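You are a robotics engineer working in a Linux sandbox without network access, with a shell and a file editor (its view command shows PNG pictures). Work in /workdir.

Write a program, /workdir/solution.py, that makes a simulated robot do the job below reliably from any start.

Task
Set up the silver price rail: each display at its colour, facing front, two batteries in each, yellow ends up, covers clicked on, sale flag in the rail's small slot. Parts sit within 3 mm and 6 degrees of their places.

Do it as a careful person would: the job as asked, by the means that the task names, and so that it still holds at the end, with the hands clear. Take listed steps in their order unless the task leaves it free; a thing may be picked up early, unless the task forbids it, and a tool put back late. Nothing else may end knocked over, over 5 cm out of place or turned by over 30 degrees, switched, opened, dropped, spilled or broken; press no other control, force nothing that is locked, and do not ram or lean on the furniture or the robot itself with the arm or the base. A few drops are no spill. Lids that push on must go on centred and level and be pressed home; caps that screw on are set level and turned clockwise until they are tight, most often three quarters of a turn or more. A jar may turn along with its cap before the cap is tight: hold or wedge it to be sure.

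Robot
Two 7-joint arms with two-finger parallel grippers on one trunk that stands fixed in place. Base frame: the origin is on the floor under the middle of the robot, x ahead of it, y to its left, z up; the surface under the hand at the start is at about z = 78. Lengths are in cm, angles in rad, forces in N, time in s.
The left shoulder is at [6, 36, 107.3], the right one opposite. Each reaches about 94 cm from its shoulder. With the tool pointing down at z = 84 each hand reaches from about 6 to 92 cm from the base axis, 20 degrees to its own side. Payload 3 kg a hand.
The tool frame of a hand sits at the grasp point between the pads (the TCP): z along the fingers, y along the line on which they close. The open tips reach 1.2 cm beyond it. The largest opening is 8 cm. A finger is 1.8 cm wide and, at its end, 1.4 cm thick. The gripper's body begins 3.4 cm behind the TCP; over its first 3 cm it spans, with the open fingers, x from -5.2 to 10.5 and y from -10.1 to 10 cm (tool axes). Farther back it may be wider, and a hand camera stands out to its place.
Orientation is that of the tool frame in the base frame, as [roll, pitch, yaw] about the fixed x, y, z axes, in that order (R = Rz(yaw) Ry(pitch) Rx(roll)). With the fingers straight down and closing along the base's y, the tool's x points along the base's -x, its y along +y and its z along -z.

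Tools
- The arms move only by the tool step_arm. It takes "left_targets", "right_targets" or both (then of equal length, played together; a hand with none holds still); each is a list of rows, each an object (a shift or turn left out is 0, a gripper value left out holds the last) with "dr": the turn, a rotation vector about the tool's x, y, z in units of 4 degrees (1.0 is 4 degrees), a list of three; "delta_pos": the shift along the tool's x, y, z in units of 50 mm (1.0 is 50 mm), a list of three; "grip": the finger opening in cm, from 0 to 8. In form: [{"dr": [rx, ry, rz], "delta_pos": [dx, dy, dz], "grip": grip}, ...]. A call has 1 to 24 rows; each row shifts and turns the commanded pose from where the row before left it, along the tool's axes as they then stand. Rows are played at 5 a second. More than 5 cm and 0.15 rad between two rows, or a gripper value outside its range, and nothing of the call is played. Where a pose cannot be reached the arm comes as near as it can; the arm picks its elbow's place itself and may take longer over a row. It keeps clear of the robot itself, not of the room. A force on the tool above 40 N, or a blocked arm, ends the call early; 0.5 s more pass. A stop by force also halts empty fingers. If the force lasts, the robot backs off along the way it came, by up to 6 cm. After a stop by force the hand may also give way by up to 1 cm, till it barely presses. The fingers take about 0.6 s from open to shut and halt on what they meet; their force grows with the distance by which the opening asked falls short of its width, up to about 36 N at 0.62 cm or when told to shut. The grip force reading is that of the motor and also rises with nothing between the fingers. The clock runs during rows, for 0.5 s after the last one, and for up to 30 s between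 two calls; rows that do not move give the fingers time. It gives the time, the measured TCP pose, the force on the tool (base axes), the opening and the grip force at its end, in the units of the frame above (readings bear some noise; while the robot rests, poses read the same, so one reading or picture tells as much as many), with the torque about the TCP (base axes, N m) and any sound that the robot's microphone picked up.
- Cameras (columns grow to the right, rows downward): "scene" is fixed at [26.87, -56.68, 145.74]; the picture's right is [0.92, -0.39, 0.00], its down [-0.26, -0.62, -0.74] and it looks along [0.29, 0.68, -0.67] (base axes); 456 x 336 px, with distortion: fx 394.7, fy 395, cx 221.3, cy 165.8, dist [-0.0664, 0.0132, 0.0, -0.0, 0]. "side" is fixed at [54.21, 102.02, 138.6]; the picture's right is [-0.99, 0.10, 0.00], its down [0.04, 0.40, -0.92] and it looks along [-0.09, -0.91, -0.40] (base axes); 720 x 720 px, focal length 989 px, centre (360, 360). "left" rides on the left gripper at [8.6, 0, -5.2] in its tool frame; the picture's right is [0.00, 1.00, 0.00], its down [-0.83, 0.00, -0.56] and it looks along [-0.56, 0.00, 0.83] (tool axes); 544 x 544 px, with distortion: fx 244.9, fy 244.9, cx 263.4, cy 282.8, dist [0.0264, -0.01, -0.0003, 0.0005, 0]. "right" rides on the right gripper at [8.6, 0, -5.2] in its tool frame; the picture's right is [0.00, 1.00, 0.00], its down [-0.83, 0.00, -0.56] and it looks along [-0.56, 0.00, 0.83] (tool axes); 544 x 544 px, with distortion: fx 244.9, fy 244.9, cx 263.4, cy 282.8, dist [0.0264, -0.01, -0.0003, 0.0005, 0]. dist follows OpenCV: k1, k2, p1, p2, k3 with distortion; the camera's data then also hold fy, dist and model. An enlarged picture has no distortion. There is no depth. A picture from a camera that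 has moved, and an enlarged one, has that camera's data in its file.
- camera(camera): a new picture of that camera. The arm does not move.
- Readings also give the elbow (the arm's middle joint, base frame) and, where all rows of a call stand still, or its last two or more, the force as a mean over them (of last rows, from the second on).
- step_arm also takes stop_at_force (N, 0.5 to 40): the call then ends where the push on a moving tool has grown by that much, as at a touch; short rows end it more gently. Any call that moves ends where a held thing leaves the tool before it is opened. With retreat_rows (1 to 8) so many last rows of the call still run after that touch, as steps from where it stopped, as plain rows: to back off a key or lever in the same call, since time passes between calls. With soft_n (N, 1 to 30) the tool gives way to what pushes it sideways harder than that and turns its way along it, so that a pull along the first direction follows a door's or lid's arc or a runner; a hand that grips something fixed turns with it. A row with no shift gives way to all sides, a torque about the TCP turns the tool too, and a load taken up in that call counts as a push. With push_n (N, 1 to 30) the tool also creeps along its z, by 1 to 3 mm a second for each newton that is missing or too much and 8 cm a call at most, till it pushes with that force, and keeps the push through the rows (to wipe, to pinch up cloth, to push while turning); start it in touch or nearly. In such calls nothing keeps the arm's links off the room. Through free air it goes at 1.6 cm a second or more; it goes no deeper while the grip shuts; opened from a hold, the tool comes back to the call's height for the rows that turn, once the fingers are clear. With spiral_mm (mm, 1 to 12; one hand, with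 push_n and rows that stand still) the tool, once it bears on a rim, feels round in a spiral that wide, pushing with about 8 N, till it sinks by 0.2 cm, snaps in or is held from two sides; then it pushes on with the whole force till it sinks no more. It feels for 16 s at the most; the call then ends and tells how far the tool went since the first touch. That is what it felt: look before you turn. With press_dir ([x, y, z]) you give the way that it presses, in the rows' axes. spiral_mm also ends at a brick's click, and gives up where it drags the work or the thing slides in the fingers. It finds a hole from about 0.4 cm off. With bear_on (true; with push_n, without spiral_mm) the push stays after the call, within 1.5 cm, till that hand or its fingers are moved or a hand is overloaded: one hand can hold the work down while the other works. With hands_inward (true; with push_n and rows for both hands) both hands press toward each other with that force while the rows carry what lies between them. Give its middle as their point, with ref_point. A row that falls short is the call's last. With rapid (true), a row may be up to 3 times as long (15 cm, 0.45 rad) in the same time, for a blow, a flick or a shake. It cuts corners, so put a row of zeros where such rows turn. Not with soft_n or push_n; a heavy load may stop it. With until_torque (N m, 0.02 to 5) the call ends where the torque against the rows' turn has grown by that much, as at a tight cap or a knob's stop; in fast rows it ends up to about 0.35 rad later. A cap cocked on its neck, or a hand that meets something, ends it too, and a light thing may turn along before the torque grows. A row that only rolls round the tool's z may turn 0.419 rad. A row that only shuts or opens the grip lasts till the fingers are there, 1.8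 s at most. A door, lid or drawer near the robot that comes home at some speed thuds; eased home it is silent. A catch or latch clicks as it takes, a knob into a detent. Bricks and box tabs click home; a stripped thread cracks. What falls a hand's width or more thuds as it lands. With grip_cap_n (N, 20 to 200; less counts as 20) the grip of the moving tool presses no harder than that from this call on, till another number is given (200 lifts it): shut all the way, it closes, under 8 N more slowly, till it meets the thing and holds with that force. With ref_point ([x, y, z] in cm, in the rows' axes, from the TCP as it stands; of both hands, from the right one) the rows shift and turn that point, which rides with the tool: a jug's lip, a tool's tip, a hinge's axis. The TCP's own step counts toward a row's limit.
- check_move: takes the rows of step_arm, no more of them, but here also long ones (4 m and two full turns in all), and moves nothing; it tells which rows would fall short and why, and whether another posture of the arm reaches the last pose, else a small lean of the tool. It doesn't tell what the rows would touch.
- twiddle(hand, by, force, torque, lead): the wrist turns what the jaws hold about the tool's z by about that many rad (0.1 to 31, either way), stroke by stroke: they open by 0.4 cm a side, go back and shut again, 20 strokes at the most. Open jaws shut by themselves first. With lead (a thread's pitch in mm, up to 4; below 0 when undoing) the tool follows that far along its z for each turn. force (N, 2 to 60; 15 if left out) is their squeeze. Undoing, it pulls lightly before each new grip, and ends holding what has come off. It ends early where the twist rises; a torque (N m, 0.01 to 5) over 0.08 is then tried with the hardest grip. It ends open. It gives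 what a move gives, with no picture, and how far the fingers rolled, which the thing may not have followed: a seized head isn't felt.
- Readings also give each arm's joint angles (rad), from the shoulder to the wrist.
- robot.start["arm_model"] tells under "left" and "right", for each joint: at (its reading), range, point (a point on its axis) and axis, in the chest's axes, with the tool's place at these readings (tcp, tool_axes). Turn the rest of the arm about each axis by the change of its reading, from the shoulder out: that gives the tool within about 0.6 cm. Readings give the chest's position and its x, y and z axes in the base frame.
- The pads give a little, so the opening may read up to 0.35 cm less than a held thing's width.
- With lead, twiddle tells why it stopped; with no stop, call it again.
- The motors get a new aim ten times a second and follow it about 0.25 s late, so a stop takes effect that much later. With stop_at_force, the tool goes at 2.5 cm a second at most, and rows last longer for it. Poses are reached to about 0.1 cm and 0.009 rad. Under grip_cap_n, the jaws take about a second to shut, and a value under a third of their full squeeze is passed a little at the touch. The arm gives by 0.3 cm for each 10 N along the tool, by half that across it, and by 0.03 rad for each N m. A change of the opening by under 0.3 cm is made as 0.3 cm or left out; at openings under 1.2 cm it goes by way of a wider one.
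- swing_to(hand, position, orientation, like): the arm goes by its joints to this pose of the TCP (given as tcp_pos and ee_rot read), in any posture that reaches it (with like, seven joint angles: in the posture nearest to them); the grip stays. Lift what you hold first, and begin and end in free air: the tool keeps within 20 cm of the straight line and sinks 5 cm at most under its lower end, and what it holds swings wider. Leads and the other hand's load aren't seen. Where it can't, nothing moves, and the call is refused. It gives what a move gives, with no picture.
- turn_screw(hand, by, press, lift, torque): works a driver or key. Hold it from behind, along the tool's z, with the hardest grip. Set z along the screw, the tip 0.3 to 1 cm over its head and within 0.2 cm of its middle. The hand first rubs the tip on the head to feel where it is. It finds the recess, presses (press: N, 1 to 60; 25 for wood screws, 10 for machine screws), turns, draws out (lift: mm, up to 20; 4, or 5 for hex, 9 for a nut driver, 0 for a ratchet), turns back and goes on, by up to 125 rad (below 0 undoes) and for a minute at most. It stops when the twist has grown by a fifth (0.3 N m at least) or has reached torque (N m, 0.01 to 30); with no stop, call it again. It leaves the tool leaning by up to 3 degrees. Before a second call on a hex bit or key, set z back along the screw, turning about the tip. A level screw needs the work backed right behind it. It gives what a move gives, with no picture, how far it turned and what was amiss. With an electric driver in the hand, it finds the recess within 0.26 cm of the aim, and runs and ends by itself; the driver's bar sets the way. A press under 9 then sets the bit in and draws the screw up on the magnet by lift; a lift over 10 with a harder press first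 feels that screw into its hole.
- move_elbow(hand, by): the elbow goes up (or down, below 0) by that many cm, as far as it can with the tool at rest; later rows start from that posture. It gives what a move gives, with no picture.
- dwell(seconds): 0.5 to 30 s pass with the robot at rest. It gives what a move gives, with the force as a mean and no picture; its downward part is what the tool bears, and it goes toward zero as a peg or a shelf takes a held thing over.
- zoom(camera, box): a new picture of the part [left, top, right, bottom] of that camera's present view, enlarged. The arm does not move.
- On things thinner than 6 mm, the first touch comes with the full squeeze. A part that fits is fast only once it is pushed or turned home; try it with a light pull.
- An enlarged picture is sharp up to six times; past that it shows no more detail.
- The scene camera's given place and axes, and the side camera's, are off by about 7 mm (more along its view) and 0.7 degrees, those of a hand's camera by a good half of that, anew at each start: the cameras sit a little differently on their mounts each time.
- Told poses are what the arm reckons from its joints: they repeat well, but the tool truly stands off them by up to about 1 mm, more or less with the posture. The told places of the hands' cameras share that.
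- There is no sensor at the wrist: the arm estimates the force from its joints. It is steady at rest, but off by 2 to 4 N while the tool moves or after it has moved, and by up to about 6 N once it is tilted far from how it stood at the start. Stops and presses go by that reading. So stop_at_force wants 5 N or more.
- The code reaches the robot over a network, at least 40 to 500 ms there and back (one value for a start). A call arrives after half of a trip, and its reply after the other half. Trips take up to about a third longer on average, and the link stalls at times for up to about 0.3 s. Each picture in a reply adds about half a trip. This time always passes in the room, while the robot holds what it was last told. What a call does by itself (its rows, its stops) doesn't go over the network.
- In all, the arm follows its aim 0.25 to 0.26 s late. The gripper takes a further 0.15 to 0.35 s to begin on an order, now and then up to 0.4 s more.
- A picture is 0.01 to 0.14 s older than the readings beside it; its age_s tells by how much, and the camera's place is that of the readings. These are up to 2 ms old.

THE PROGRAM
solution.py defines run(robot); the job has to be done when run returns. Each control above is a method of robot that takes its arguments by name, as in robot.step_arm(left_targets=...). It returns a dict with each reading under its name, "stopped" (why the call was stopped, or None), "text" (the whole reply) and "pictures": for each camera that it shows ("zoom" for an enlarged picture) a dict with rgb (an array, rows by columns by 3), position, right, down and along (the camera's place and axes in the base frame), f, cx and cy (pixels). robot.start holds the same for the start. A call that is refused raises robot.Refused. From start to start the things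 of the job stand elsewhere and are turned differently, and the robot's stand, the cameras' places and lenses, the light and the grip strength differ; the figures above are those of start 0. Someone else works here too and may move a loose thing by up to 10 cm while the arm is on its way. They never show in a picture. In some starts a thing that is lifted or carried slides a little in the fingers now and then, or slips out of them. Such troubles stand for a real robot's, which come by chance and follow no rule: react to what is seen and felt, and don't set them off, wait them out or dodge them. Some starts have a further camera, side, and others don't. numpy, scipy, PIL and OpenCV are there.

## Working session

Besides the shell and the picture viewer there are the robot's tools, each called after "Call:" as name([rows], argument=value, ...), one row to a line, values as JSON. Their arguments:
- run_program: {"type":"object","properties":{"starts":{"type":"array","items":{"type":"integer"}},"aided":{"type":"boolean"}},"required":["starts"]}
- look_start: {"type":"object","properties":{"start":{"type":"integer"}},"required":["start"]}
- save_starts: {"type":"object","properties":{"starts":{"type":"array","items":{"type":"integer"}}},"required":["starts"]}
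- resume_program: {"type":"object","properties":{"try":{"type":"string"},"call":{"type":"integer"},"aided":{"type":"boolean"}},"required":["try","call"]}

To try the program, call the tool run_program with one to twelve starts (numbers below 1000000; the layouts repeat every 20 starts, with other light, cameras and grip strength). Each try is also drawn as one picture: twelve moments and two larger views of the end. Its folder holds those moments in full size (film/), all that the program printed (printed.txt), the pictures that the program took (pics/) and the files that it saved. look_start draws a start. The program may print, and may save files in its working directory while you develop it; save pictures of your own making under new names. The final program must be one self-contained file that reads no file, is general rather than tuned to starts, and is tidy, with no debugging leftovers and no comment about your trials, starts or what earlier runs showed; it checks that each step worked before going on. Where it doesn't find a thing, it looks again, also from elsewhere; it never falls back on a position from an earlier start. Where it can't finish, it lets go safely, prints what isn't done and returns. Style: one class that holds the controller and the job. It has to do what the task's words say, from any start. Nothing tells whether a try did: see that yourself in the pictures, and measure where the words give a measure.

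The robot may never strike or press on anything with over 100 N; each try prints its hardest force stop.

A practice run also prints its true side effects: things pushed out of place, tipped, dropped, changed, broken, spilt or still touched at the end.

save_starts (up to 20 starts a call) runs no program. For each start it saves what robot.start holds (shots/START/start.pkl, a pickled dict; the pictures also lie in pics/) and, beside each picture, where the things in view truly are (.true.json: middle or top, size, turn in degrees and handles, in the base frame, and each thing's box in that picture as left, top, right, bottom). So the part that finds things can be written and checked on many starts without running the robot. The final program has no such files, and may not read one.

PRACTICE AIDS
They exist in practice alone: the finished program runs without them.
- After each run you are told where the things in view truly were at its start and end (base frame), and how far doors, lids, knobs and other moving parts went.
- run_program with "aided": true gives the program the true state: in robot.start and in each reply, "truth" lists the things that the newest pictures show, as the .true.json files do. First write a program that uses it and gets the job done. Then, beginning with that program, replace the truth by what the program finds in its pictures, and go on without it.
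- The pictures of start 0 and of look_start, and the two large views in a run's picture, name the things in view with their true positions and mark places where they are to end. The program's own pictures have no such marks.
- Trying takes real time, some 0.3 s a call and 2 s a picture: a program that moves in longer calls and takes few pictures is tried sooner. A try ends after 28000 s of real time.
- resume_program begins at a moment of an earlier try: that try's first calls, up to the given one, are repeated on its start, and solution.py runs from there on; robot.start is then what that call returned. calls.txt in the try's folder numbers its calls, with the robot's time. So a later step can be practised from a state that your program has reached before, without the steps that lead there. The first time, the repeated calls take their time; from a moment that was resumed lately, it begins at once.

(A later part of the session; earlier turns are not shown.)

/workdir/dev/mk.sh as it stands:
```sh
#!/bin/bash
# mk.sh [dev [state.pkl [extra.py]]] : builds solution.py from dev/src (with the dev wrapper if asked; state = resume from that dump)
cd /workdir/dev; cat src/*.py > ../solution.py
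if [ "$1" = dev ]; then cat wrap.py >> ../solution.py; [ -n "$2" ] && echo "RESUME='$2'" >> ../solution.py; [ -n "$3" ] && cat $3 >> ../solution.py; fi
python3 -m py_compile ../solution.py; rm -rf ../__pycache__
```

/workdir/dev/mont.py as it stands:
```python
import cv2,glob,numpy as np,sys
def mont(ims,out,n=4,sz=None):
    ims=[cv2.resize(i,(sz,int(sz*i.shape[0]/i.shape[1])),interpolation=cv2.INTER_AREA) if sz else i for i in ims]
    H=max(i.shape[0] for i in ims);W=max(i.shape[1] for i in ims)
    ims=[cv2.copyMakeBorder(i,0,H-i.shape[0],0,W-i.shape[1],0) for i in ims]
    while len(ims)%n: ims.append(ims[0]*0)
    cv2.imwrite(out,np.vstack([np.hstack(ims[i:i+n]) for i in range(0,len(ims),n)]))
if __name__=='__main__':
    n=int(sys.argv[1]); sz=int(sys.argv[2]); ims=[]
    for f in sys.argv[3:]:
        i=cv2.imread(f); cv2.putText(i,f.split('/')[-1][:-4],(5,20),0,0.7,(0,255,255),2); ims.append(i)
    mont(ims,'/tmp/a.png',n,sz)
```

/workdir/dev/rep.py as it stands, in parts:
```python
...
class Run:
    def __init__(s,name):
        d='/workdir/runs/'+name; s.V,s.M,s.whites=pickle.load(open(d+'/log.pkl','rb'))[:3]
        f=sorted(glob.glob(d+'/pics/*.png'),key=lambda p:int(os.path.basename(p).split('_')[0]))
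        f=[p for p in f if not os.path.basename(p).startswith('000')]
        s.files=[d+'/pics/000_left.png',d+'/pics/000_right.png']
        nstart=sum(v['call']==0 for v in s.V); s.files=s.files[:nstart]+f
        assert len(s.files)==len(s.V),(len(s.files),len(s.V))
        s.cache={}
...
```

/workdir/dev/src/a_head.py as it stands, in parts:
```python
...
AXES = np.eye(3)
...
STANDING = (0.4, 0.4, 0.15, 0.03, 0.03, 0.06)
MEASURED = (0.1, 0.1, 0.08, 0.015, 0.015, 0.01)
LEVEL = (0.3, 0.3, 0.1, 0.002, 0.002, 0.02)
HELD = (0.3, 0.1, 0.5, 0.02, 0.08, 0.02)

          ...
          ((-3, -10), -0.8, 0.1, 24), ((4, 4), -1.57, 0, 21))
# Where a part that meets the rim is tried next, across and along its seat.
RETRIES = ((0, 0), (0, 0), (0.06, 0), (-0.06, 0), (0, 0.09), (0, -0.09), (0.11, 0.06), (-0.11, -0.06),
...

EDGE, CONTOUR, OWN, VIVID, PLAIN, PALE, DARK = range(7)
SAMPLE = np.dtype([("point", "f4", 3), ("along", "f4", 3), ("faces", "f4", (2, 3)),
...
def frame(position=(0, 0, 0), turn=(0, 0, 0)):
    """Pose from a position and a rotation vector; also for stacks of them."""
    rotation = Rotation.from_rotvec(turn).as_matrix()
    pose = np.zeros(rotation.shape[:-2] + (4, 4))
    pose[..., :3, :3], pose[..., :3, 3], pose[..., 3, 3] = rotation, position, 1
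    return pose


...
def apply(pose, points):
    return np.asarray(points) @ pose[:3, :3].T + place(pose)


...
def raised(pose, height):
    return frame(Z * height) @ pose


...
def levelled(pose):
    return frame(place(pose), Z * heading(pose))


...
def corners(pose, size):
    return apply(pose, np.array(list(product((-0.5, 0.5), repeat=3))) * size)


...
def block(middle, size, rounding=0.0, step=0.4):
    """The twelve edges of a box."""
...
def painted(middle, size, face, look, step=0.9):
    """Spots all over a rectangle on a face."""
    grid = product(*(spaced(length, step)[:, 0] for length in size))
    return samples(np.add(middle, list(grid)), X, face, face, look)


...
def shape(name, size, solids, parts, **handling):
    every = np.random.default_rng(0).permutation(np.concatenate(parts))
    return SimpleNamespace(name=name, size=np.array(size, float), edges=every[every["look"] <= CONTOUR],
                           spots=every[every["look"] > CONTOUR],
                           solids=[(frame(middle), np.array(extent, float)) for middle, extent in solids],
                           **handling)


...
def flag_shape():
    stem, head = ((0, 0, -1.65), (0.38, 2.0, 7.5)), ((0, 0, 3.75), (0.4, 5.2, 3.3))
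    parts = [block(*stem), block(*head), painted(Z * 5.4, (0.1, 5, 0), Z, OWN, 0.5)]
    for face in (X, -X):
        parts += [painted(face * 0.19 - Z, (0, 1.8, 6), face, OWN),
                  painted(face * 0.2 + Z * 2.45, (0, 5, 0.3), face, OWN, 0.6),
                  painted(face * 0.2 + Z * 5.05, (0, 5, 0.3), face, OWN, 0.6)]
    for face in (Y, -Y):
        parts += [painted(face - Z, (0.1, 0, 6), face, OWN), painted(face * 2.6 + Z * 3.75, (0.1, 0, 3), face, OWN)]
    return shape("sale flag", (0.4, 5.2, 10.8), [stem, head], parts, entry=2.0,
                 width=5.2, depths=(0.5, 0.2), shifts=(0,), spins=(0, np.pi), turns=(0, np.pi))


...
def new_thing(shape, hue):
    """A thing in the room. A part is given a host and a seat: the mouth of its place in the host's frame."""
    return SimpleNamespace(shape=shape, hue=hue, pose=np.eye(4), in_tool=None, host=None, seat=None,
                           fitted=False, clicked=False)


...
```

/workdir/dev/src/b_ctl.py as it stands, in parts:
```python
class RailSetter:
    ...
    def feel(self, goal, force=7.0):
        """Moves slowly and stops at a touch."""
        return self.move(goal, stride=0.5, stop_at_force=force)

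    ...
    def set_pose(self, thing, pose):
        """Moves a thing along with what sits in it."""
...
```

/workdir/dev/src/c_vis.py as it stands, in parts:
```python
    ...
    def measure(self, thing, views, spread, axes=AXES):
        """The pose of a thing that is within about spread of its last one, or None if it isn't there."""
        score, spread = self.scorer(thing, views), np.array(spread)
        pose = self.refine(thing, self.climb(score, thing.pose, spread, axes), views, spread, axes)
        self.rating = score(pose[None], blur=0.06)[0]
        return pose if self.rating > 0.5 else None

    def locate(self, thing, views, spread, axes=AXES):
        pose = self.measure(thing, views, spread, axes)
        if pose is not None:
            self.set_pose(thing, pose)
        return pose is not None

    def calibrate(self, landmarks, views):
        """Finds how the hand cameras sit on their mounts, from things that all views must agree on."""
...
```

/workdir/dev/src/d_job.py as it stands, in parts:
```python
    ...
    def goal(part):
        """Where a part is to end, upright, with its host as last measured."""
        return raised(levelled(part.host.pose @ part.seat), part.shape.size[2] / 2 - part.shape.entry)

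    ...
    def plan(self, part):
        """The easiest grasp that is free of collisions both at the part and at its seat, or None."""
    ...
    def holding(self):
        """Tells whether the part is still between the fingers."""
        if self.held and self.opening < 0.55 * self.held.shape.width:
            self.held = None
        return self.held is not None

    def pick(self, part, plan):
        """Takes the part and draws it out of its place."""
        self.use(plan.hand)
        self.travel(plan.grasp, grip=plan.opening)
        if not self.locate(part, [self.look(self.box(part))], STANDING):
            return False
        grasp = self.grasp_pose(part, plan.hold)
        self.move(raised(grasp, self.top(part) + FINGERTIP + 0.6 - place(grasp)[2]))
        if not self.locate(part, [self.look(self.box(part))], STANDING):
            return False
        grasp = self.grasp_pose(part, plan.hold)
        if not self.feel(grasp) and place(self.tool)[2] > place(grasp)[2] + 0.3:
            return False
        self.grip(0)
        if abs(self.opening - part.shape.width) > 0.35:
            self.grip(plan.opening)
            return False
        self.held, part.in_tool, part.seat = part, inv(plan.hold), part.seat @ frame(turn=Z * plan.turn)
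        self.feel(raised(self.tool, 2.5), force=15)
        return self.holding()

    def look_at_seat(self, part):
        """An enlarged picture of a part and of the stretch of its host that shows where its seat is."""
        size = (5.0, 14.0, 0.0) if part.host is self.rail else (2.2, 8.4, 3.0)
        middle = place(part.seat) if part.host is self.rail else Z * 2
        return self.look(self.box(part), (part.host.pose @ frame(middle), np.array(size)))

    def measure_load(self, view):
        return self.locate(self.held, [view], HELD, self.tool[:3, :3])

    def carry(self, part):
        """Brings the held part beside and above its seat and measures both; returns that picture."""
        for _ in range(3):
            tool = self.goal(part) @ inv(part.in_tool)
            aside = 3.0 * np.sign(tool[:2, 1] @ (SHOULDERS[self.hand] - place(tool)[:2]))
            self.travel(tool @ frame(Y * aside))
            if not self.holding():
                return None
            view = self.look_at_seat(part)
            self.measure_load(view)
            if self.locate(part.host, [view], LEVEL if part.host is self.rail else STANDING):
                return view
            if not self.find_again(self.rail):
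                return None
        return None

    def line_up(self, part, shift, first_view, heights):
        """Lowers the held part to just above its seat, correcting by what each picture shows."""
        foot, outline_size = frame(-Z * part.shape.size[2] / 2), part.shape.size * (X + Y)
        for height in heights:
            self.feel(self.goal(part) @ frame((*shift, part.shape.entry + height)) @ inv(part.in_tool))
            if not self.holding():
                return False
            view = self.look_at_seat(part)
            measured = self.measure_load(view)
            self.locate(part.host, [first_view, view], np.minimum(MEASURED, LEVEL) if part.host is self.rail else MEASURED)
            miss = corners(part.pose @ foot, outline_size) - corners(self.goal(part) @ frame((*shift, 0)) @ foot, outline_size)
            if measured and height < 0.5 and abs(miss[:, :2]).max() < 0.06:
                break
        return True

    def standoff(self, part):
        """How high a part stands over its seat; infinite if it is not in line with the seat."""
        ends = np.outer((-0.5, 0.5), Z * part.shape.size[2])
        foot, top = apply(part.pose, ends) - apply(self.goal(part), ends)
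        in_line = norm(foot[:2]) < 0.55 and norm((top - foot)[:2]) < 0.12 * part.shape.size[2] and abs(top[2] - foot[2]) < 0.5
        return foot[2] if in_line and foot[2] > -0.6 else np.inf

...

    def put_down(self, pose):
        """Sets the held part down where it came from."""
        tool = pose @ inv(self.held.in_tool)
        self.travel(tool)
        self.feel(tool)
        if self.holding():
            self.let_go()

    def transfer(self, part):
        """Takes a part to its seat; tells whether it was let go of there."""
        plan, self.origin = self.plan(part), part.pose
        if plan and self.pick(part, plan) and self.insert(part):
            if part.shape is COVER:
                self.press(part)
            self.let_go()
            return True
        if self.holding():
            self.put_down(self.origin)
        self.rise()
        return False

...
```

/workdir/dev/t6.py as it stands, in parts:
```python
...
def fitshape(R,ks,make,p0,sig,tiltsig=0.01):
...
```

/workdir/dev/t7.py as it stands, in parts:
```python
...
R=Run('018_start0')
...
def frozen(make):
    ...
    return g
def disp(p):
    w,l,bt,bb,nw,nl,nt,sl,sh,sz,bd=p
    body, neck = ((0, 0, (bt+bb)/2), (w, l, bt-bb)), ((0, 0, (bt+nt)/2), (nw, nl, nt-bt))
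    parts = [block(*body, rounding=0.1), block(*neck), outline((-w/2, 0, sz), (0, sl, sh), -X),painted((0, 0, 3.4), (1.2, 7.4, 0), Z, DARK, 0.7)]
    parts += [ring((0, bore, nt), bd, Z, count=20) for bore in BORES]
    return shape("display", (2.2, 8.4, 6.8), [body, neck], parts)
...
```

```bash
cd /workdir; head -48 runs/019_start0/log.txt | cut -c1-220; ls runs/019_start0/pics | grep png | head -12 | tr '\n' ' '
```

```text
FIT sale flag [ 61.78 -23.48  83.52] call 0
   step 1 l 3 [62.5, 13.33, 101.98] F [-0.5, 0.4, 0.4] w 3.2  
   step 2 l 13 [35.97, 45.89, 109.98] F [-1.3, 1.5, -0.4] w 3.2  
   step 3 r 10 [61.61, -23.54, 91.63] F [-0.9, 0.7, 0.2] w 7.22  
   M0 sale flag  [4] r 0.87 moved [-0.02 -0.09 -0.2  -0.42 -2.56 -1.39] err [ 0.16 -0.06 -0.28  0.17  4.5   4.  ] 
   step 5 r 1 [61.42, -23.56, 90.53] F [-0.4, 1.5, 1.5] w 7.22  
   M1 sale flag  [6] r 0.89 moved [-0.01  0.02  0.01 -0.03  0.03 -0.19] err [ 0.15 -0.04 -0.26 -0.02  4.47  4.  ] 
   step 7 r 5 [61.39, -23.57, 88.23] F [0.3, -1.4, 1.5] w 7.22  
   step 8 r 1 [61.4, -23.58, 88.24] F [0.3, -1.3, 1.6] w 5.2  
   step 9 r 6 [61.41, -23.58, 90.79] F [-0.3, 2.5, 0.1] w 5.2  
   step 10 r 3 [61.41, -23.58, 100.76] F [0.2, 0.3, 1.2] w 5.2  
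   step 11 r 2 [62.6, -17.08, 100.76] F [0.1, 0.1, 1.3] w 5.2  
   M2 sale flag HELD [12] r 0.86 moved [-0.39  0.01 -0.04 -0.09 -4.22  0.06] err [ 0.09  0.01 -0.21 -0.27  4.33  4.  ] [-0.39  0.01  4.86]
   M3 rail  [12] r 0.73 moved [-0.11  0.04  0.01  0.01 -0.02  0.13] err None 
   step 13 r 1 [62.52, -14.09, 100.73] F [-0.6, -1.7, 0.4] w 5.2  
   step 14 r 2 [62.4, -13.97, 94.53] F [-0.8, 1.4, -0.2] w 5.2  
   step 15 r 2 [62.39, -13.96, 93.96] F [-0.1, 1.8, 1.4] w 5.2  
   M4 sale flag HELD [16] r 0.83 moved [-0.    0.    0.01 -0.03 -0.09 -0.05] err [ 0.18 -0.07 -0.25  0.15  0.14  0.  ] [-0.39  0.01  4.87]
   M5 rail  [12, 16] r 0.72 moved [-0.01 -0.03  0.07 -0.01 -0.03 -0.04] err [-0.15 -0.03 -0.07  0.11  2.37  0.  ] 
   step 17 r 2 [62.49, -13.98, 93.11] F [-1.7, 0.7, 1.7] w 5.2  
   M6 sale flag HELD [18] r 0.86 moved [-0.    0.   -0.01 -0.   -0.15  0.1 ] err [ 0.11  0.02 -0.18  0.07  0.5   0.  ] [-0.39  0.01  4.86]
   M7 rail  [12, 18] r 0.71 moved [-0.01  0.01  0.03  0.01 -0.    0.01] err [-0.16 -0.02 -0.04  0.12  2.37  0.  ] 
   step 19 r 1 [62.5, -14.0, 93.06] F [-1.3, -0.3, 0.8] w 5.2  
   M8 sale flag HELD [20] r 0.83 moved [ 0.    0.   -0.01 -0.   -0.1  -0.05] err [ 0.14  0.02 -0.19  0.09  0.14  0.  ] [-0.39  0.01  4.85]
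   M9 rail  [12, 20] r 0.71 moved [-0.   -0.   -0.01  0.03 -0.05  0.03] err [-0.16 -0.02 -0.05  0.15  2.31  0.  ] 
   step 21 r 6 [62.48, -14.01, 92.45] F [0.8, -0.8, 1.6] w 5.2 stopped in row 3 (right hand): the force on the tool changed by as much as was asked; the  
   M10 sale flag HELD [22] r 0.85 moved [ 0.01 -0.    0.    0.02  0.29  0.01] err [ 0.16  0.01 -0.21  0.09  0.22  0.  ] [-0.37  0.01  4.86]
   step 23 r 1 [62.51, -14.03, 92.99] F [0.6, -0.6, 0.7] w 5.2  
   step 24 r 1 [62.36, -14.03, 93.14] F [2.1, -0.4, -0.1] w 5.2  
   M11 sale flag HELD [25] r 0.86 moved [-0.01  0.   -0.   -0.02 -0.13 -0.05] err [ 0.14 -0.01 -0.24  0.12  0.11  0.  ] [-0.38  0.01  4.85]
   M12 rail  [12, 25] r 0.72 moved [ 0.    0.    0.02  0.02 -0.03 -0.01] err [-0.16 -0.02 -0.03  0.14  2.28  0.  ] 
   step 26 r 1 [62.4, -14.04, 93.11] F [-0.7, 1.5, 0.9] w 5.2  
   M13 sale flag HELD [27] r 0.85 moved [ 0.   -0.   -0.    0.01 -0.05  0.03] err [ 0.09 -0.04 -0.15 -0.37  0.05  0.  ] [-0.38  0.01  4.85]
   M14 rail  [12, 27] r 0.72 moved [-0.   -0.01  0.02  0.01 -0.02 -0.03] err [-0.16 -0.02 -0.01  0.12  2.26  0.  ] 
   step 28 r 1 [62.54, -14.0, 92.99] F [-1.0, 1.1, 0.6] w 5.2  
   M15 sale flag HELD [29] r 0.84 moved [-0.01 -0.    0.   -0.02 -0.02 -0.1 ] err [ 0.11  0.04 -0.19  0.2   0.1   0.  ] [-0.38  0.01  4.85]
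   M16 rail  [12, 29] r 0.71 moved [ 0.    0.01 -0.03  0.03 -0.05  0.08] err [-0.16 -0.01 -0.04  0.19  2.21  0.  ] 
   step 30 r 5 [62.57, -14.04, 92.44] F [-0.5, 3.0, 2.3] w 5.2 stopped in row 3 (right hand): the force on the tool changed by as much as was asked; the  
   M17 sale flag HELD [31] r 0.86 moved [ 0.03  0.   -0.01 -0.04  0.42  0.12] err [ 0.13 -0.01 -0.23  0.07  0.4   0.  ] [-0.35  0.02  4.85]
   step 32 r 1 [62.57, -14.06, 93.09] F [-0.4, 0.7, -1.0] w 5.2  
   step 33 r 1 [62.44, -13.99, 93.01] F [-0.3, 2.4, -0.2] w 5.2  
   M18 sale flag HELD [34] r 0.85 moved [-0.01  0.   -0.01 -0.05 -0.18 -0.16] err [ 0.13 -0.06 -0.17  0.22  0.27  0.  ] [-0.36  0.02  4.84]
   M19 rail  [12, 34] r 0.72 moved [ 0.   -0.    0.    0.02 -0.04  0.  ] err [-0.16 -0.02 -0.04  0.19  2.17  0.  ] 
   step 35 r 5 [62.49, -14.01, 92.44] F [-0.2, 1.7, 1.9] w 5.2 stopped in row 3 (right hand): the force on the tool changed by as much as was asked; the  
   M20 sale flag HELD [36] r 0.88 moved [ 0.02 -0.   -0.    0.04  0.3   0.  ] err [ 0.17  0.   -0.2   0.23  0.08  0.  ] [-0.34  0.01  4.84]
   step 37 r 1 [62.43, -14.0, 92.96] F [-0.4, 2.2, 0.0] w 5.2  
   step 38 r 1 [62.44, -14.0, 93.07] F [0.2, 2.2, 0.2] w 5.2  
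   M21 sale flag HELD [39] r 0.87 moved [-0.01  0.    0.    0.04 -0.18 -0.08] err [ 0.12  0.03 -0.18  0.3   0.16  0.  ] [-0.35  0.02  4.84]
339_zoom.png 344_zoom.png 346_zoom.png 352_zoom.png 356_zoom.png 358_zoom.png 360_zoom.png 362_zoom.png 366_zoom.png 368_zoom.png 370_zoom.png 372_zoom.png 
```

```bash
cd /workdir; grep -n "step \(8[0-9]\) " runs/019_start0/log.txt | cut -c1-170; cd dev; sed -i "s/nstart=sum(v\['call'\]==0 for v in s.V)/nstart=sum(v['call']==0 for v in s.V)/" rep.py; python3 t8.py 019_start0 0,1,2,3,8,10
```

```text
101:   step 80 r 6 [62.35, -13.89, 92.41] F [0.9, 0.1, 2.9] w 5.2 stopped in row 4 (right hand): the force on the tool changed by as much as was asked; the  
103:   step 82 r 1 [62.37, -13.9, 93.05] F [0.1, 0.0, 0.0] w 5.2  
104:   step 83 r 2 [62.35, -13.88, 100.93] F [0.2, 0.6, 1.1] w 5.2  
105:   step 84 r 3 [61.5, -23.58, 100.87] F [0.8, 2.8, 0.2] w 5.2  
106:   step 85 r 24 [61.59, -23.46, 89.42] F [-1.2, -0.1, 4.1] w 5.2  
107:   step 86 r 2 [61.59, -23.45, 89.42] F [-1.4, -1.3, 2.0] w 5.2 stopped in row 2 (right hand): the force on the tool changed by as much as was asked; the  
108:   step 87 r 1 [61.58, -23.45, 89.42] F [-1.0, -1.2, 1.0] w 6.2  
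109:   step 88 r 1 [61.58, -23.52, 92.36] F [0.1, 0.4, 1.5] w 6.2  
110:   step 89 r 3 [65.5, -23.33, 101.89] F [2.6, 0.3, 0.0] w 6.2  Traceback (most recent call last):
  File "/workdir/dev/t8.py", line 17, in <module>
    R=Run(sys.argv[1]); ims=[]
  File "/workdir/dev/rep.py", line 13, in __init__
    assert len(s.files)==len(s.V),(len(s.files),len(s.V))
           ^^^^^^^^^^^^^^^^^^^^^^
AssertionError: (39, 38)
```

View /tmp/a.png

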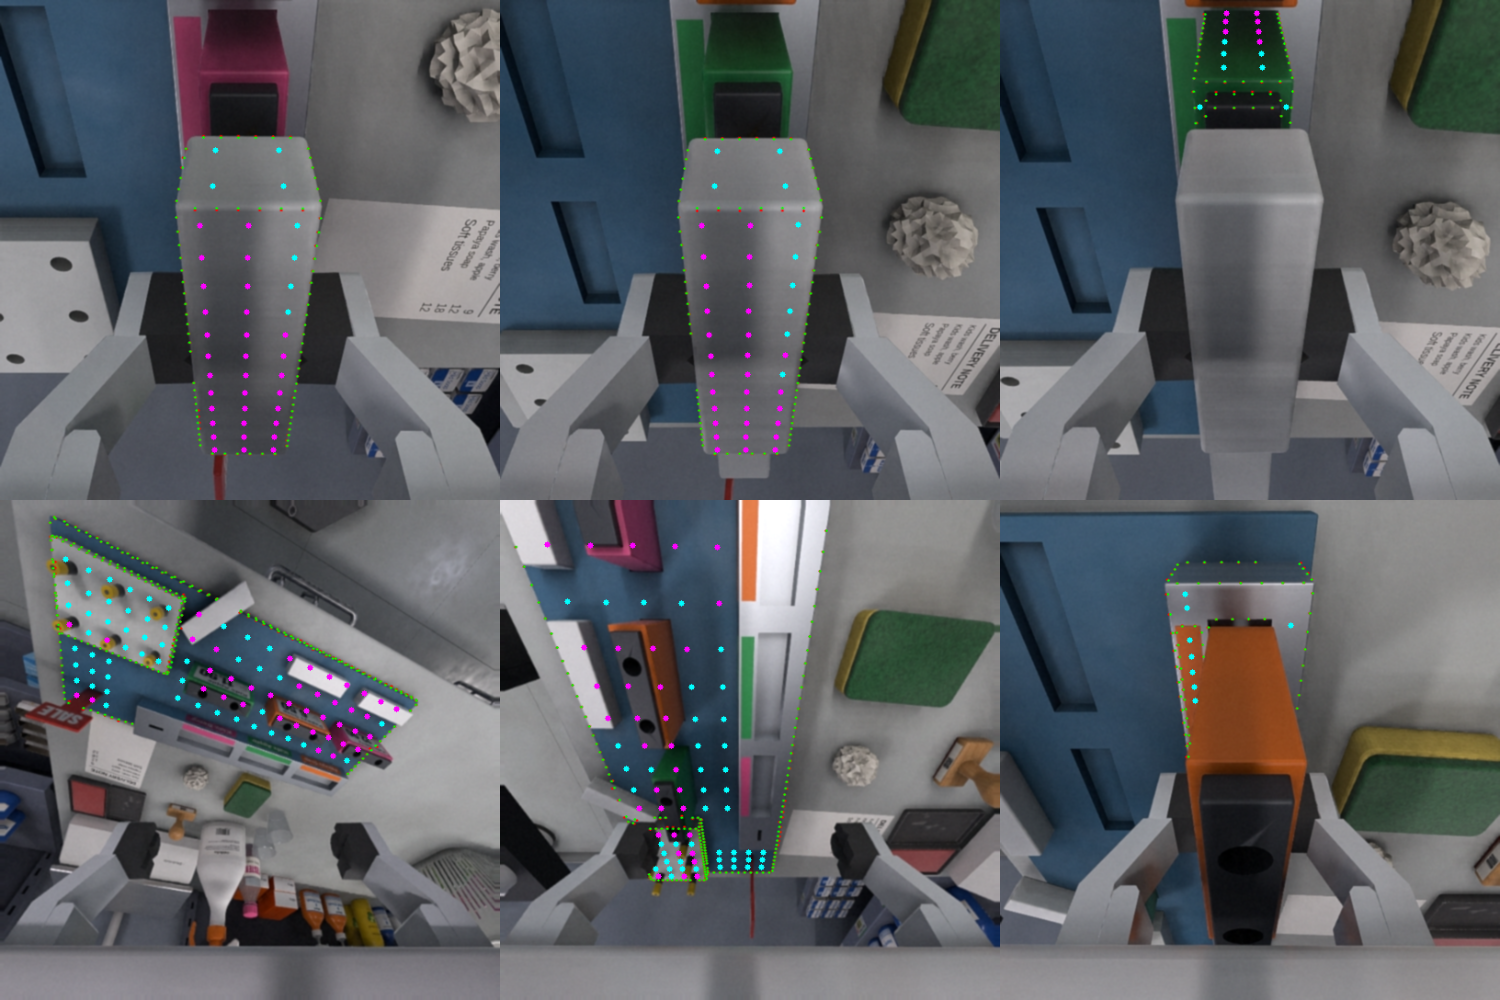

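```bash
cd /workdir/dev; sed -i "s/s.files=s.files\[:nstart\]+f$/s.files=s.files[:nstart]+f[len(f)-len(s.V)+nstart:]/" rep.py; rm /tmp/a.png; python3 t8.py 019_start0 0,1,2,3,8,10; cat > t9.py <<'EOF'
exec(open('t7.py').read().split('def disp')[0].replace('018','019'))
def flag(p):
    st,sw,sb,ht,hw,hb,top=p
    stem, head = ((0, 0, (sb+hb)/2), (st, sw, hb-sb)), ((0, 0, (hb+top)/2), (ht, hw, top-hb))
    return shape("sale flag", (0.4, 5.2, 10.8), [stem, head], [block(*stem), block(*head), painted(Z * 5.4, (0.1, 5, 0), Z, OWN, 0.5)])
import t6
ks=[k for k,r in enumerate(R.M[:40]) if r['thing'][1]=='sale flag' and k>3]
fitshape(R,ks,frozen(flag),[0.38,2.0,-5.4,0.4,5.2,2.1,5.4],0.1)
EOF
python3 t9.py
```

```text
sale flag r 0.87 {2: (40, np.float64(0.92))}
sale flag r 0.89 {2: (40, np.float64(0.94))}
sale flag r 0.86 {2: (40, np.float64(0.99))}
rail r 0.73 {3: (9, np.float64(0.95)), 4: (8, np.float64(1.0))}
sale flag r 0.83 {2: (40, np.float64(0.99))}
sale flag r 0.85 {2: (40, np.float64(0.99))}
[0.307, 1.983, -5.373, 0.299, 5.15, 2.064, 5.386] cost 327 [ 0.   -0.02 -0.   -0.    0.   -0.  ]
[0.302, 1.984, -5.361, 0.287, 5.145, 2.059, 5.388] cost 203 [ 0.   -0.02 -0.    0.    0.   -0.  ]
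[0.304, 1.984, -5.349, 0.285, 5.144, 2.057, 5.388] cost 177 [ 0.   -0.02  0.    0.    0.   -0.  ]
[0.312, 1.983, -5.347, 0.285, 5.144, 2.057, 5.388] cost 172 [ 0.   -0.02  0.    0.    0.   -0.  ]
```

View /tmp/a.png

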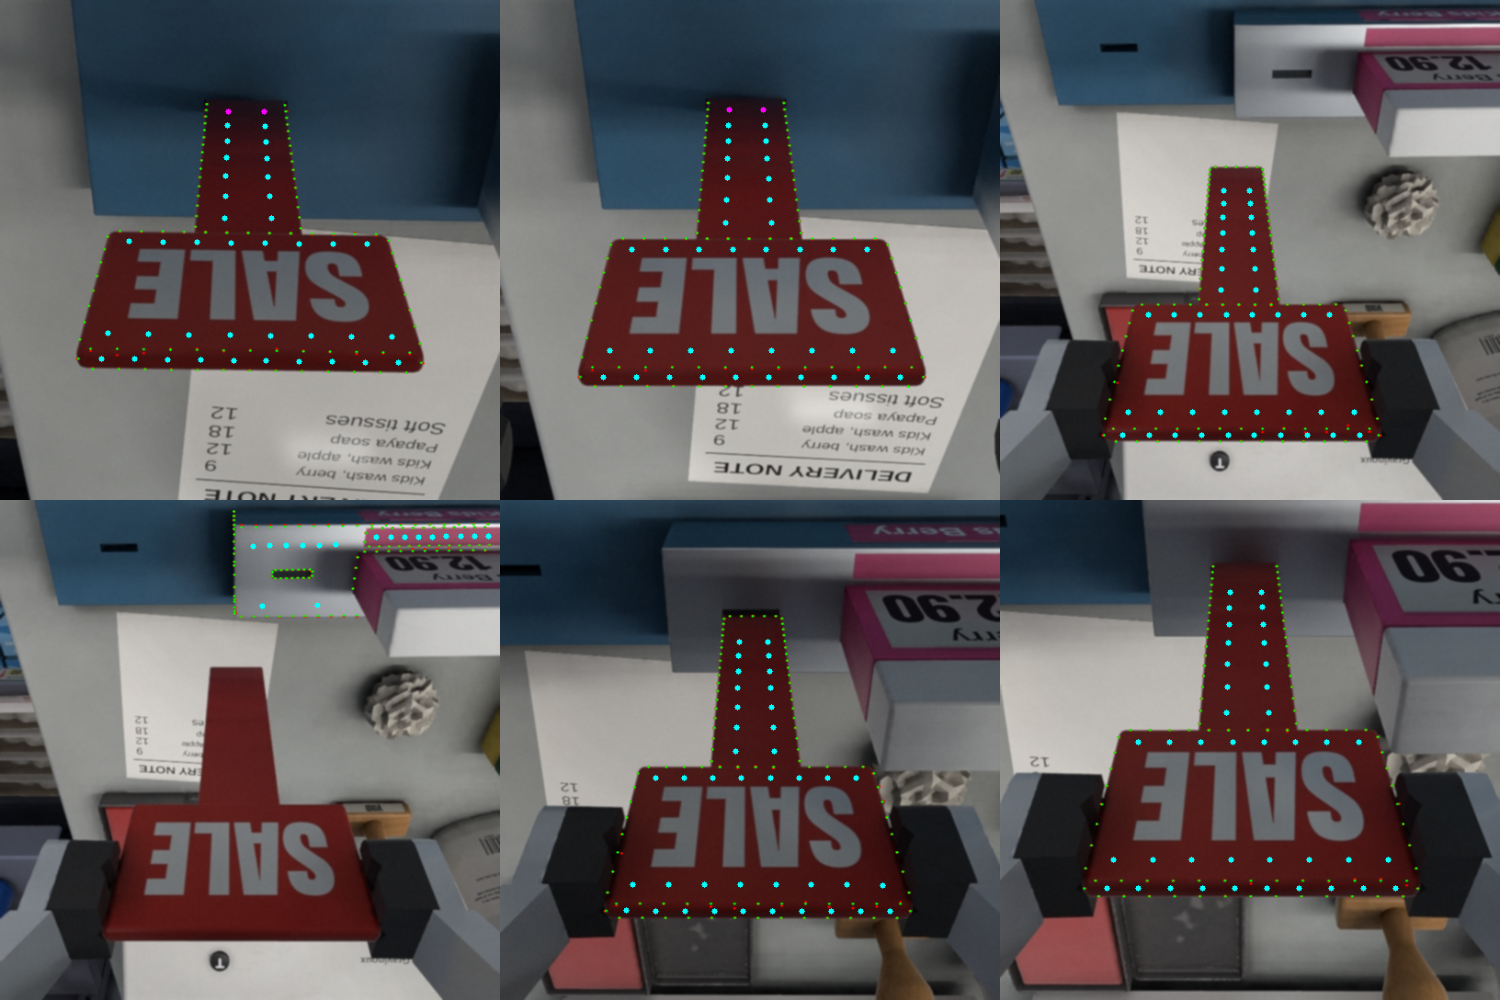

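```bash
cd /workdir/dev; sed -i 's/\[block(\*stem), block(\*head), painted/[block(*stem,rounding=0.05), block(*head,rounding=0.12), painted/' t9.py; python3 t9.py | tail -1;  sed -i 's/rounding=0.05), block(\*head,rounding=0.12)/rounding=0.1), block(*head,rounding=0.17)/' t9.py; python3 t9.py | tail -1
```

```text
[0.251, 2.002, -5.406, 0.353, 5.188, 2.024, 5.424] cost 152 [ 0.   -0.02 -0.    0.   -0.   -0.  ]
[0.227, 2.015, -5.465, 0.38, 5.208, 2.008, 5.438] cost 148 [-0.   -0.02 -0.    0.   -0.   -0.  ]
```

```bash
cd /workdir/dev; cat > t9.py <<'EOF'
exec(open('t7.py').read().split('def disp')[0].replace('018','019'))
def flag(p):
    st,sw,sb,ht,hw,hb,top,tx,ty=p
    stem, head = ((0, 0, (sb+hb)/2), (st, sw, hb-sb)), ((0, 0, (hb+top)/2), (ht, hw, top-hb))
    b=block(*stem,rounding=0.05); b=b[b['along'][:,2]!=0]
    tip=block((0,0,sb+0.1),(tx,ty,0.2)); tip=tip[tip['faces'][:,:,2].min(1)<0]
    return shape("sale flag", (0.4, 5.2, 10.8), [stem, head], [b,tip, block(*head,rounding=0.15), painted(Z * 5.4, (0.1, 5, 0), Z, OWN, 0.5)])
ks=[k for k,r in enumerate(R.M[:40]) if r['thing'][1]=='sale flag' and k>3]
fitshape(R,ks,frozen(flag),[0.38,2.0,-5.4,0.4,5.2,2.0,5.4,0.25,1.9],np.array([0.02,.1,.01,.1,.1,.1,.1,.1,.1]))
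im=cv2.imread(R.files[2]); a=cv2.resize(im[150:230,225:315],None,fx=6,fy=6,interpolation=cv2.INTER_CUBIC)
im=cv2.imread('/workdir/runs/018_start0/pics/351_zoom.png'); b=cv2.resize(im[150:230,250:340],None,fx=6,fy=6,interpolation=cv2.INTER_CUBIC)
cv2.imwrite('/tmp/a.png',np.hstack([a,b]))
EOF
python3 t9.py | tail -1
```

```text
[0.377, 1.986, -5.4, 0.368, 5.2, 2.013, 5.431, 0.221, 1.9] cost 154 [ 0.   -0.02  0.    0.   -0.   -0.  ]
```

View /tmp/a.png

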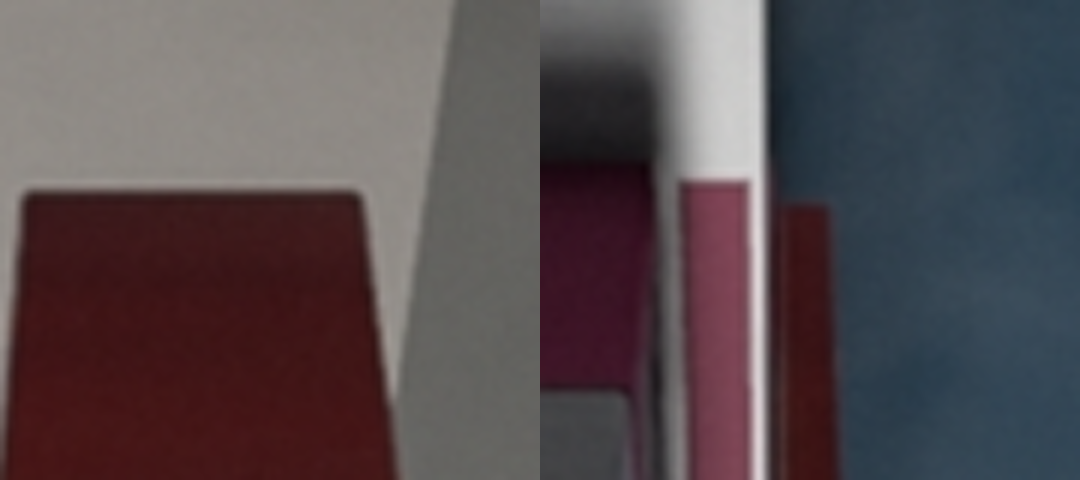

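```bash
cd /workdir/dev; python3 - <<'EOF'
p='src/a_head.py'; s=open(p).read()
s=s.replace("stem, head = ((0, 0, -1.65), (0.38, 2.0, 7.5)), ((0, 0, 3.75), (0.4, 5.2, 3.3))\n    parts = [block(*stem), block(*head), painted","stem, head = ((0, 0, -1.64), (0.38, 2.0, 7.32)), ((0, 0, 3.71), (0.38, 5.2, 3.42))\n    parts = [block(*stem, rounding=0.05), block(*head, rounding=0.15), painted")
old=s[s.index("# Where a part that meets"):s.index("EDGE, CONTOUR")]
s=s.replace(old,'''# Where a part that meets the rim is tried next, along the tool's x and y: pictures tell x less well.
RETRIES = ((0, 0), (0, 0), (0.07, 0), (-0.07, 0), (0, 0.07), (0, -0.07), (0.14, 0), (-0.14, 0), (0.1, 0.08),
           (-0.1, -0.08), (0.1, -0.08), (-0.1, 0.08), (0.22, 0), (-0.22, 0))

''')
open(p,'w').write(s)
p='src/d_job.py'; s=open(p).read()
old=s[s.index("    def line_up"):s.index("    def standoff")]
s=s.replace(old,'''    def line_up(self, part, shift, first_view, heights):
        """Lowers the held part to just above its seat, correcting by what each picture shows."""
        sole = corners(frame(-Z * part.shape.size[2] / 2), part.shape.size * (X + Y))
        aside = frame(self.tool[:3, :2] @ shift)
        for height in heights:
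            self.feel(raised(aside @ self.goal(part), part.shape.entry + height) @ inv(part.in_tool))
            if not self.holding():
                return False
            view = self.look_at_seat(part)
            measured = self.measure_load(view)
            self.locate(part.host, [first_view, view], MEASURED)
            miss = apply(part.pose, sole) - apply(aside @ self.goal(part), sole)
            if measured and height < 0.5 and abs(miss[:, :2]).max() < 0.06:
                break
        return True

''')
s=s.replace("[view], LEVEL if part.host is self.rail else STANDING)","[view], STANDING)")
s=s.replace("plan, self.origin = self.plan(part), part.pose\n","plan = self.plan(part)\n")
s=s.replace("self.put_down(self.origin)","self.put_down()")
s=s.replace('''    def put_down(self, pose):
        """Sets the held part down where it came from."""
        tool = pose @ inv(self.held.in_tool)
''','''    def put_down(self):
        """Sets the held part down where it came from."""
        tool = self.held.origin @ inv(self.held.in_tool)
''')
s=s.replace("        self.held, part.in_tool, part.seat = part, inv(plan.hold), part.seat @ frame(turn=Z * plan.turn)\n","        self.held, part.origin, part.in_tool = part, part.pose, inv(self.tool) @ part.pose\n        part.seat = part.seat @ frame(turn=Z * plan.turn)\n")
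open(p,'w').write(s)
p='src/a_head.py'; s=open(p).read()
s=s.replace("LEVEL = (0.3, 0.3, 0.1, 0.002, 0.002, 0.02)\n","")
s=s.replace("in_tool=None, host=None, seat=None,\n                           fitted","origin=None, in_tool=None,\n                           host=None, seat=None, fitted")
open(p,'w').write(s)
p='src/c_vis.py'; s=open(p).read()
s=s.replace('''    def locate(self, thing, views, spread, axes=AXES):
        pose = self.measure(thing, views, spread, axes)
''','''    def locate(self, thing, views, spread, axes=AXES):
        """Updates the pose of a thing from views, if they show it near its last one."""
        if thing is self.rail:
            self.set_pose(thing, levelled(thing.pose))
            spread = np.minimum(spread, (1, 1, 1, 0.002, 0.002, 0.02))
        pose = self.measure(thing, views, spread, axes)
''')
open(p,'w').write(s)
EOF
./mk.sh dev /workdir/runs/018_start0/state_300.pkl
```

```text
(no output)
```

Call:
resume_program(try="018_start0", call=300, aided=true)

```text
start 0: the program ran to its end; ended at 456 s after 27 calls; force stops 0; side effects: none; picture: runs/020_start0/film.png
truly, at the start (base frame, cm): price display middle [53.5, 4.1, 82.0], turned -90.0 degrees; battery middle [53.0, -16.0, 81.9], turned -90.0 degrees; battery middle [53.0, -20.5, 81.9], turned -90.0 degrees; price display middle [53.5, -7.3, 82.0], turned -90.0 degrees; battery middle [53.0, -25.0, 81.9], turned -90.0 degrees; battery middle [48.0, -16.0, 81.9], turned -90.0 degrees; price display middle [53.5, 15.5, 82.0], turned -90.0 degrees; battery middle [48.0, -20.5, 81.9], turned -90.0 degrees; battery middle [48.0, -25.0, 81.9], turned -90.0 degrees; sale flag middle [61.8, -23.5, 83.6], turned -90.0 degrees; battery cover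 middle [47.5, 4.1, 80.4], turned -90.0 degrees; battery cover middle [46.1, -10.5, 80.4], turned 142.0 degrees; battery cover middle [47.5, 15.5, 80.4], turned -90.0 degrees; delivery note middle [74.4, -20.0, 78.0], turned -95.0 degrees; parts board middle [55.2, -3.5, 79.6], turned -90.0 degrees; crumpled paper middle [73.1, -5.6, 79.6]
truly, at the end (base frame, cm): price display middle [62.5, 13.4, 84.4], turned -90.0 degrees; price display middle [62.5, 3.4, 84.4], turned -90.0 degrees; price display middle [62.5, -6.6, 84.4], turned -90.0 degrees; sale flag middle [62.5, -14.0, 85.8], turned -90.0 degrees; battery cover middle [62.5, 3.4, 88.2], turned -90.0 degrees; battery cover middle [62.5, -6.6, 88.2], turned 90.0 degrees; battery cover middle [62.5, 13.4, 88.2], turned -90.0 degrees
truly, parts that move: right bench drawer slides from 0 (shut) to 380 (open) mm: 0 at the start, 0 to 0 on the way, 0 at the end; spray bottle trigger turns from 0 (shut) to 20 (open) degrees: -0 at the start, -0 to -0 on the way, -0 at the end; shop scale tare button slides from 0 (shut) to 2 (open) mm: -0 at the start, -0 to -0 on the way, -0 at the end
sR1; real 78 cpu 4 pics 8
```

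```bash
cd /workdir; head -40 runs/020_start0/log.txt | cut -c1-200
```

```text
FIT sale flag [ 61.78 -23.48  83.52] call 0
   step 1 l 3 [62.51, 13.33, 101.98] F [-1.0, 0.3, 0.2] w 3.2  
   step 2 l 13 [35.92, 45.98, 110.05] F [-0.5, 1.2, -0.4] w 3.2  
   step 3 r 10 [61.57, -23.48, 91.67] F [-0.7, 0.3, 1.2] w 7.22  
   M0 sale flag  [4] r 0.86 moved [-0.14 -0.08 -0.02 -0.48 -2.57 -1.53] err [ 0.04 -0.05 -0.11  0.03  4.52  4.  ] 
   step 5 r 1 [61.3, -23.55, 90.78] F [-0.2, 0.8, 0.9] w 7.22  
   M1 sale flag  [6] r 0.88 moved [-0.02  0.02  0.01  0.02 -0.32 -0.05] err [ 0.02 -0.04 -0.1  -0.02  4.83  4.  ] 
   step 7 r 5 [61.22, -23.53, 88.31] F [0.8, -0.6, 2.3] w 7.22  
   step 8 r 1 [61.23, -23.56, 88.32] F [0.8, -0.6, 2.2] w 5.2  
   step 9 r 6 [61.25, -23.55, 90.89] F [-0.1, 2.2, -0.3] w 5.2  
   step 10 r 3 [61.21, -23.62, 100.65] F [0.2, 2.0, -1.0] w 5.2  
   step 11 r 2 [62.59, -16.96, 100.68] F [-0.5, -1.0, 0.5] w 5.2  
   M2 sale flag HELD [12] r 0.86 moved [-0.02 -0.02 -0.01  0.08  0.52 -0.12] err [-0.    0.05 -0.12  0.01  0.31  0.  ] [-0.42  0.01  4.81]
   M3 rail  [12] r 0.74 moved [ 0.06  0.1   0.04  0.01 -0.   -0.12] err [ 0.04  0.06 -0.1  -0.1   0.01  0.  ] 
   step 13 r 1 [62.48, -14.06, 100.72] F [-0.8, -1.4, -0.3] w 5.2  
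   step 14 r 2 [62.45, -13.88, 94.49] F [-0.4, 1.0, 0.5] w 5.2  
   step 15 r 2 [62.46, -13.91, 93.88] F [-0.4, 0.1, 1.5] w 5.2  
   M4 sale flag HELD [16] r 0.88 moved [ 0.01  0.   -0.01  0.01 -0.01 -0.01] err [-0.04  0.01 -0.13 -0.04  0.17  0.  ] [-0.41  0.01  4.8 ]
   M5 rail  [12, 16] r 0.72 moved [-0.02 -0.02 -0.01  0.   -0.01  0.05] err [ 0.01  0.04 -0.11 -0.05  0.01  0.  ] 
   step 17 r 2 [62.46, -13.95, 92.9] F [-0.5, 0.5, 1.5] w 5.2  
   M6 sale flag HELD [18] r 0.84 moved [-0.01  0.   -0.01  0.   -0.25  0.13] err [-0.02  0.   -0.09 -0.18  0.47  1.  ] [-0.43  0.01  4.79]
   M7 rail  [12, 18] r 0.73 moved [-0.   -0.02  0.06 -0.03  0.02 -0.08] err [ 0.01  0.02 -0.05 -0.13  0.04  0.  ] 
   step 19 r 1 [62.49, -14.05, 92.91] F [-1.2, 1.8, 0.1] w 5.2  
   M8 sale flag HELD [20] r 0.87 moved [-0.    0.    0.01 -0.06 -0.06 -0.03] err [-0.01 -0.02 -0.11 -0.14  0.16  1.  ] [-0.43  0.01  4.8 ]
   M9 rail  [12, 20] r 0.72 moved [-0.02  0.    0.03 -0.02  0.02  0.03] err [-0.01  0.02 -0.02 -0.1   0.03  0.  ] 
   step 21 r 5 [62.55, -14.06, 90.51] F [0.9, 1.1, 2.4] w 5.2  
   M10 sale flag HELD [22] r 0.84 moved [-0.01  0.   -0.02 -0.04 -0.44 -0.03] err [ 0.06 -0.04 -0.05 -0.15  0.67  0.  ] [-0.44  0.01  4.78]
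   step 23 r 1 [62.55, -14.07, 90.51] F [1.4, 0.6, 1.4] w 6.2  
   step 24 r 1 [62.46, -14.1, 93.56] F [1.9, -0.3, -1.0] w 6.2  
   M11 sale flag  [25] r 0.82 moved [ 0.07 -0.06 -0.1   0.13 -0.26  0.23] err [ 0.04 -0.04 -0.11  0.13  0.29  0.  ] 
FIT END True 1 []
   step 26 r 3 [62.48, -14.07, 102.02] F [-0.7, 3.0, 0.7] w 6.2  
   step 27 r 11 [35.97, -45.9, 110.07] F [1.5, 1.2, 0.5] w 6.2  
```

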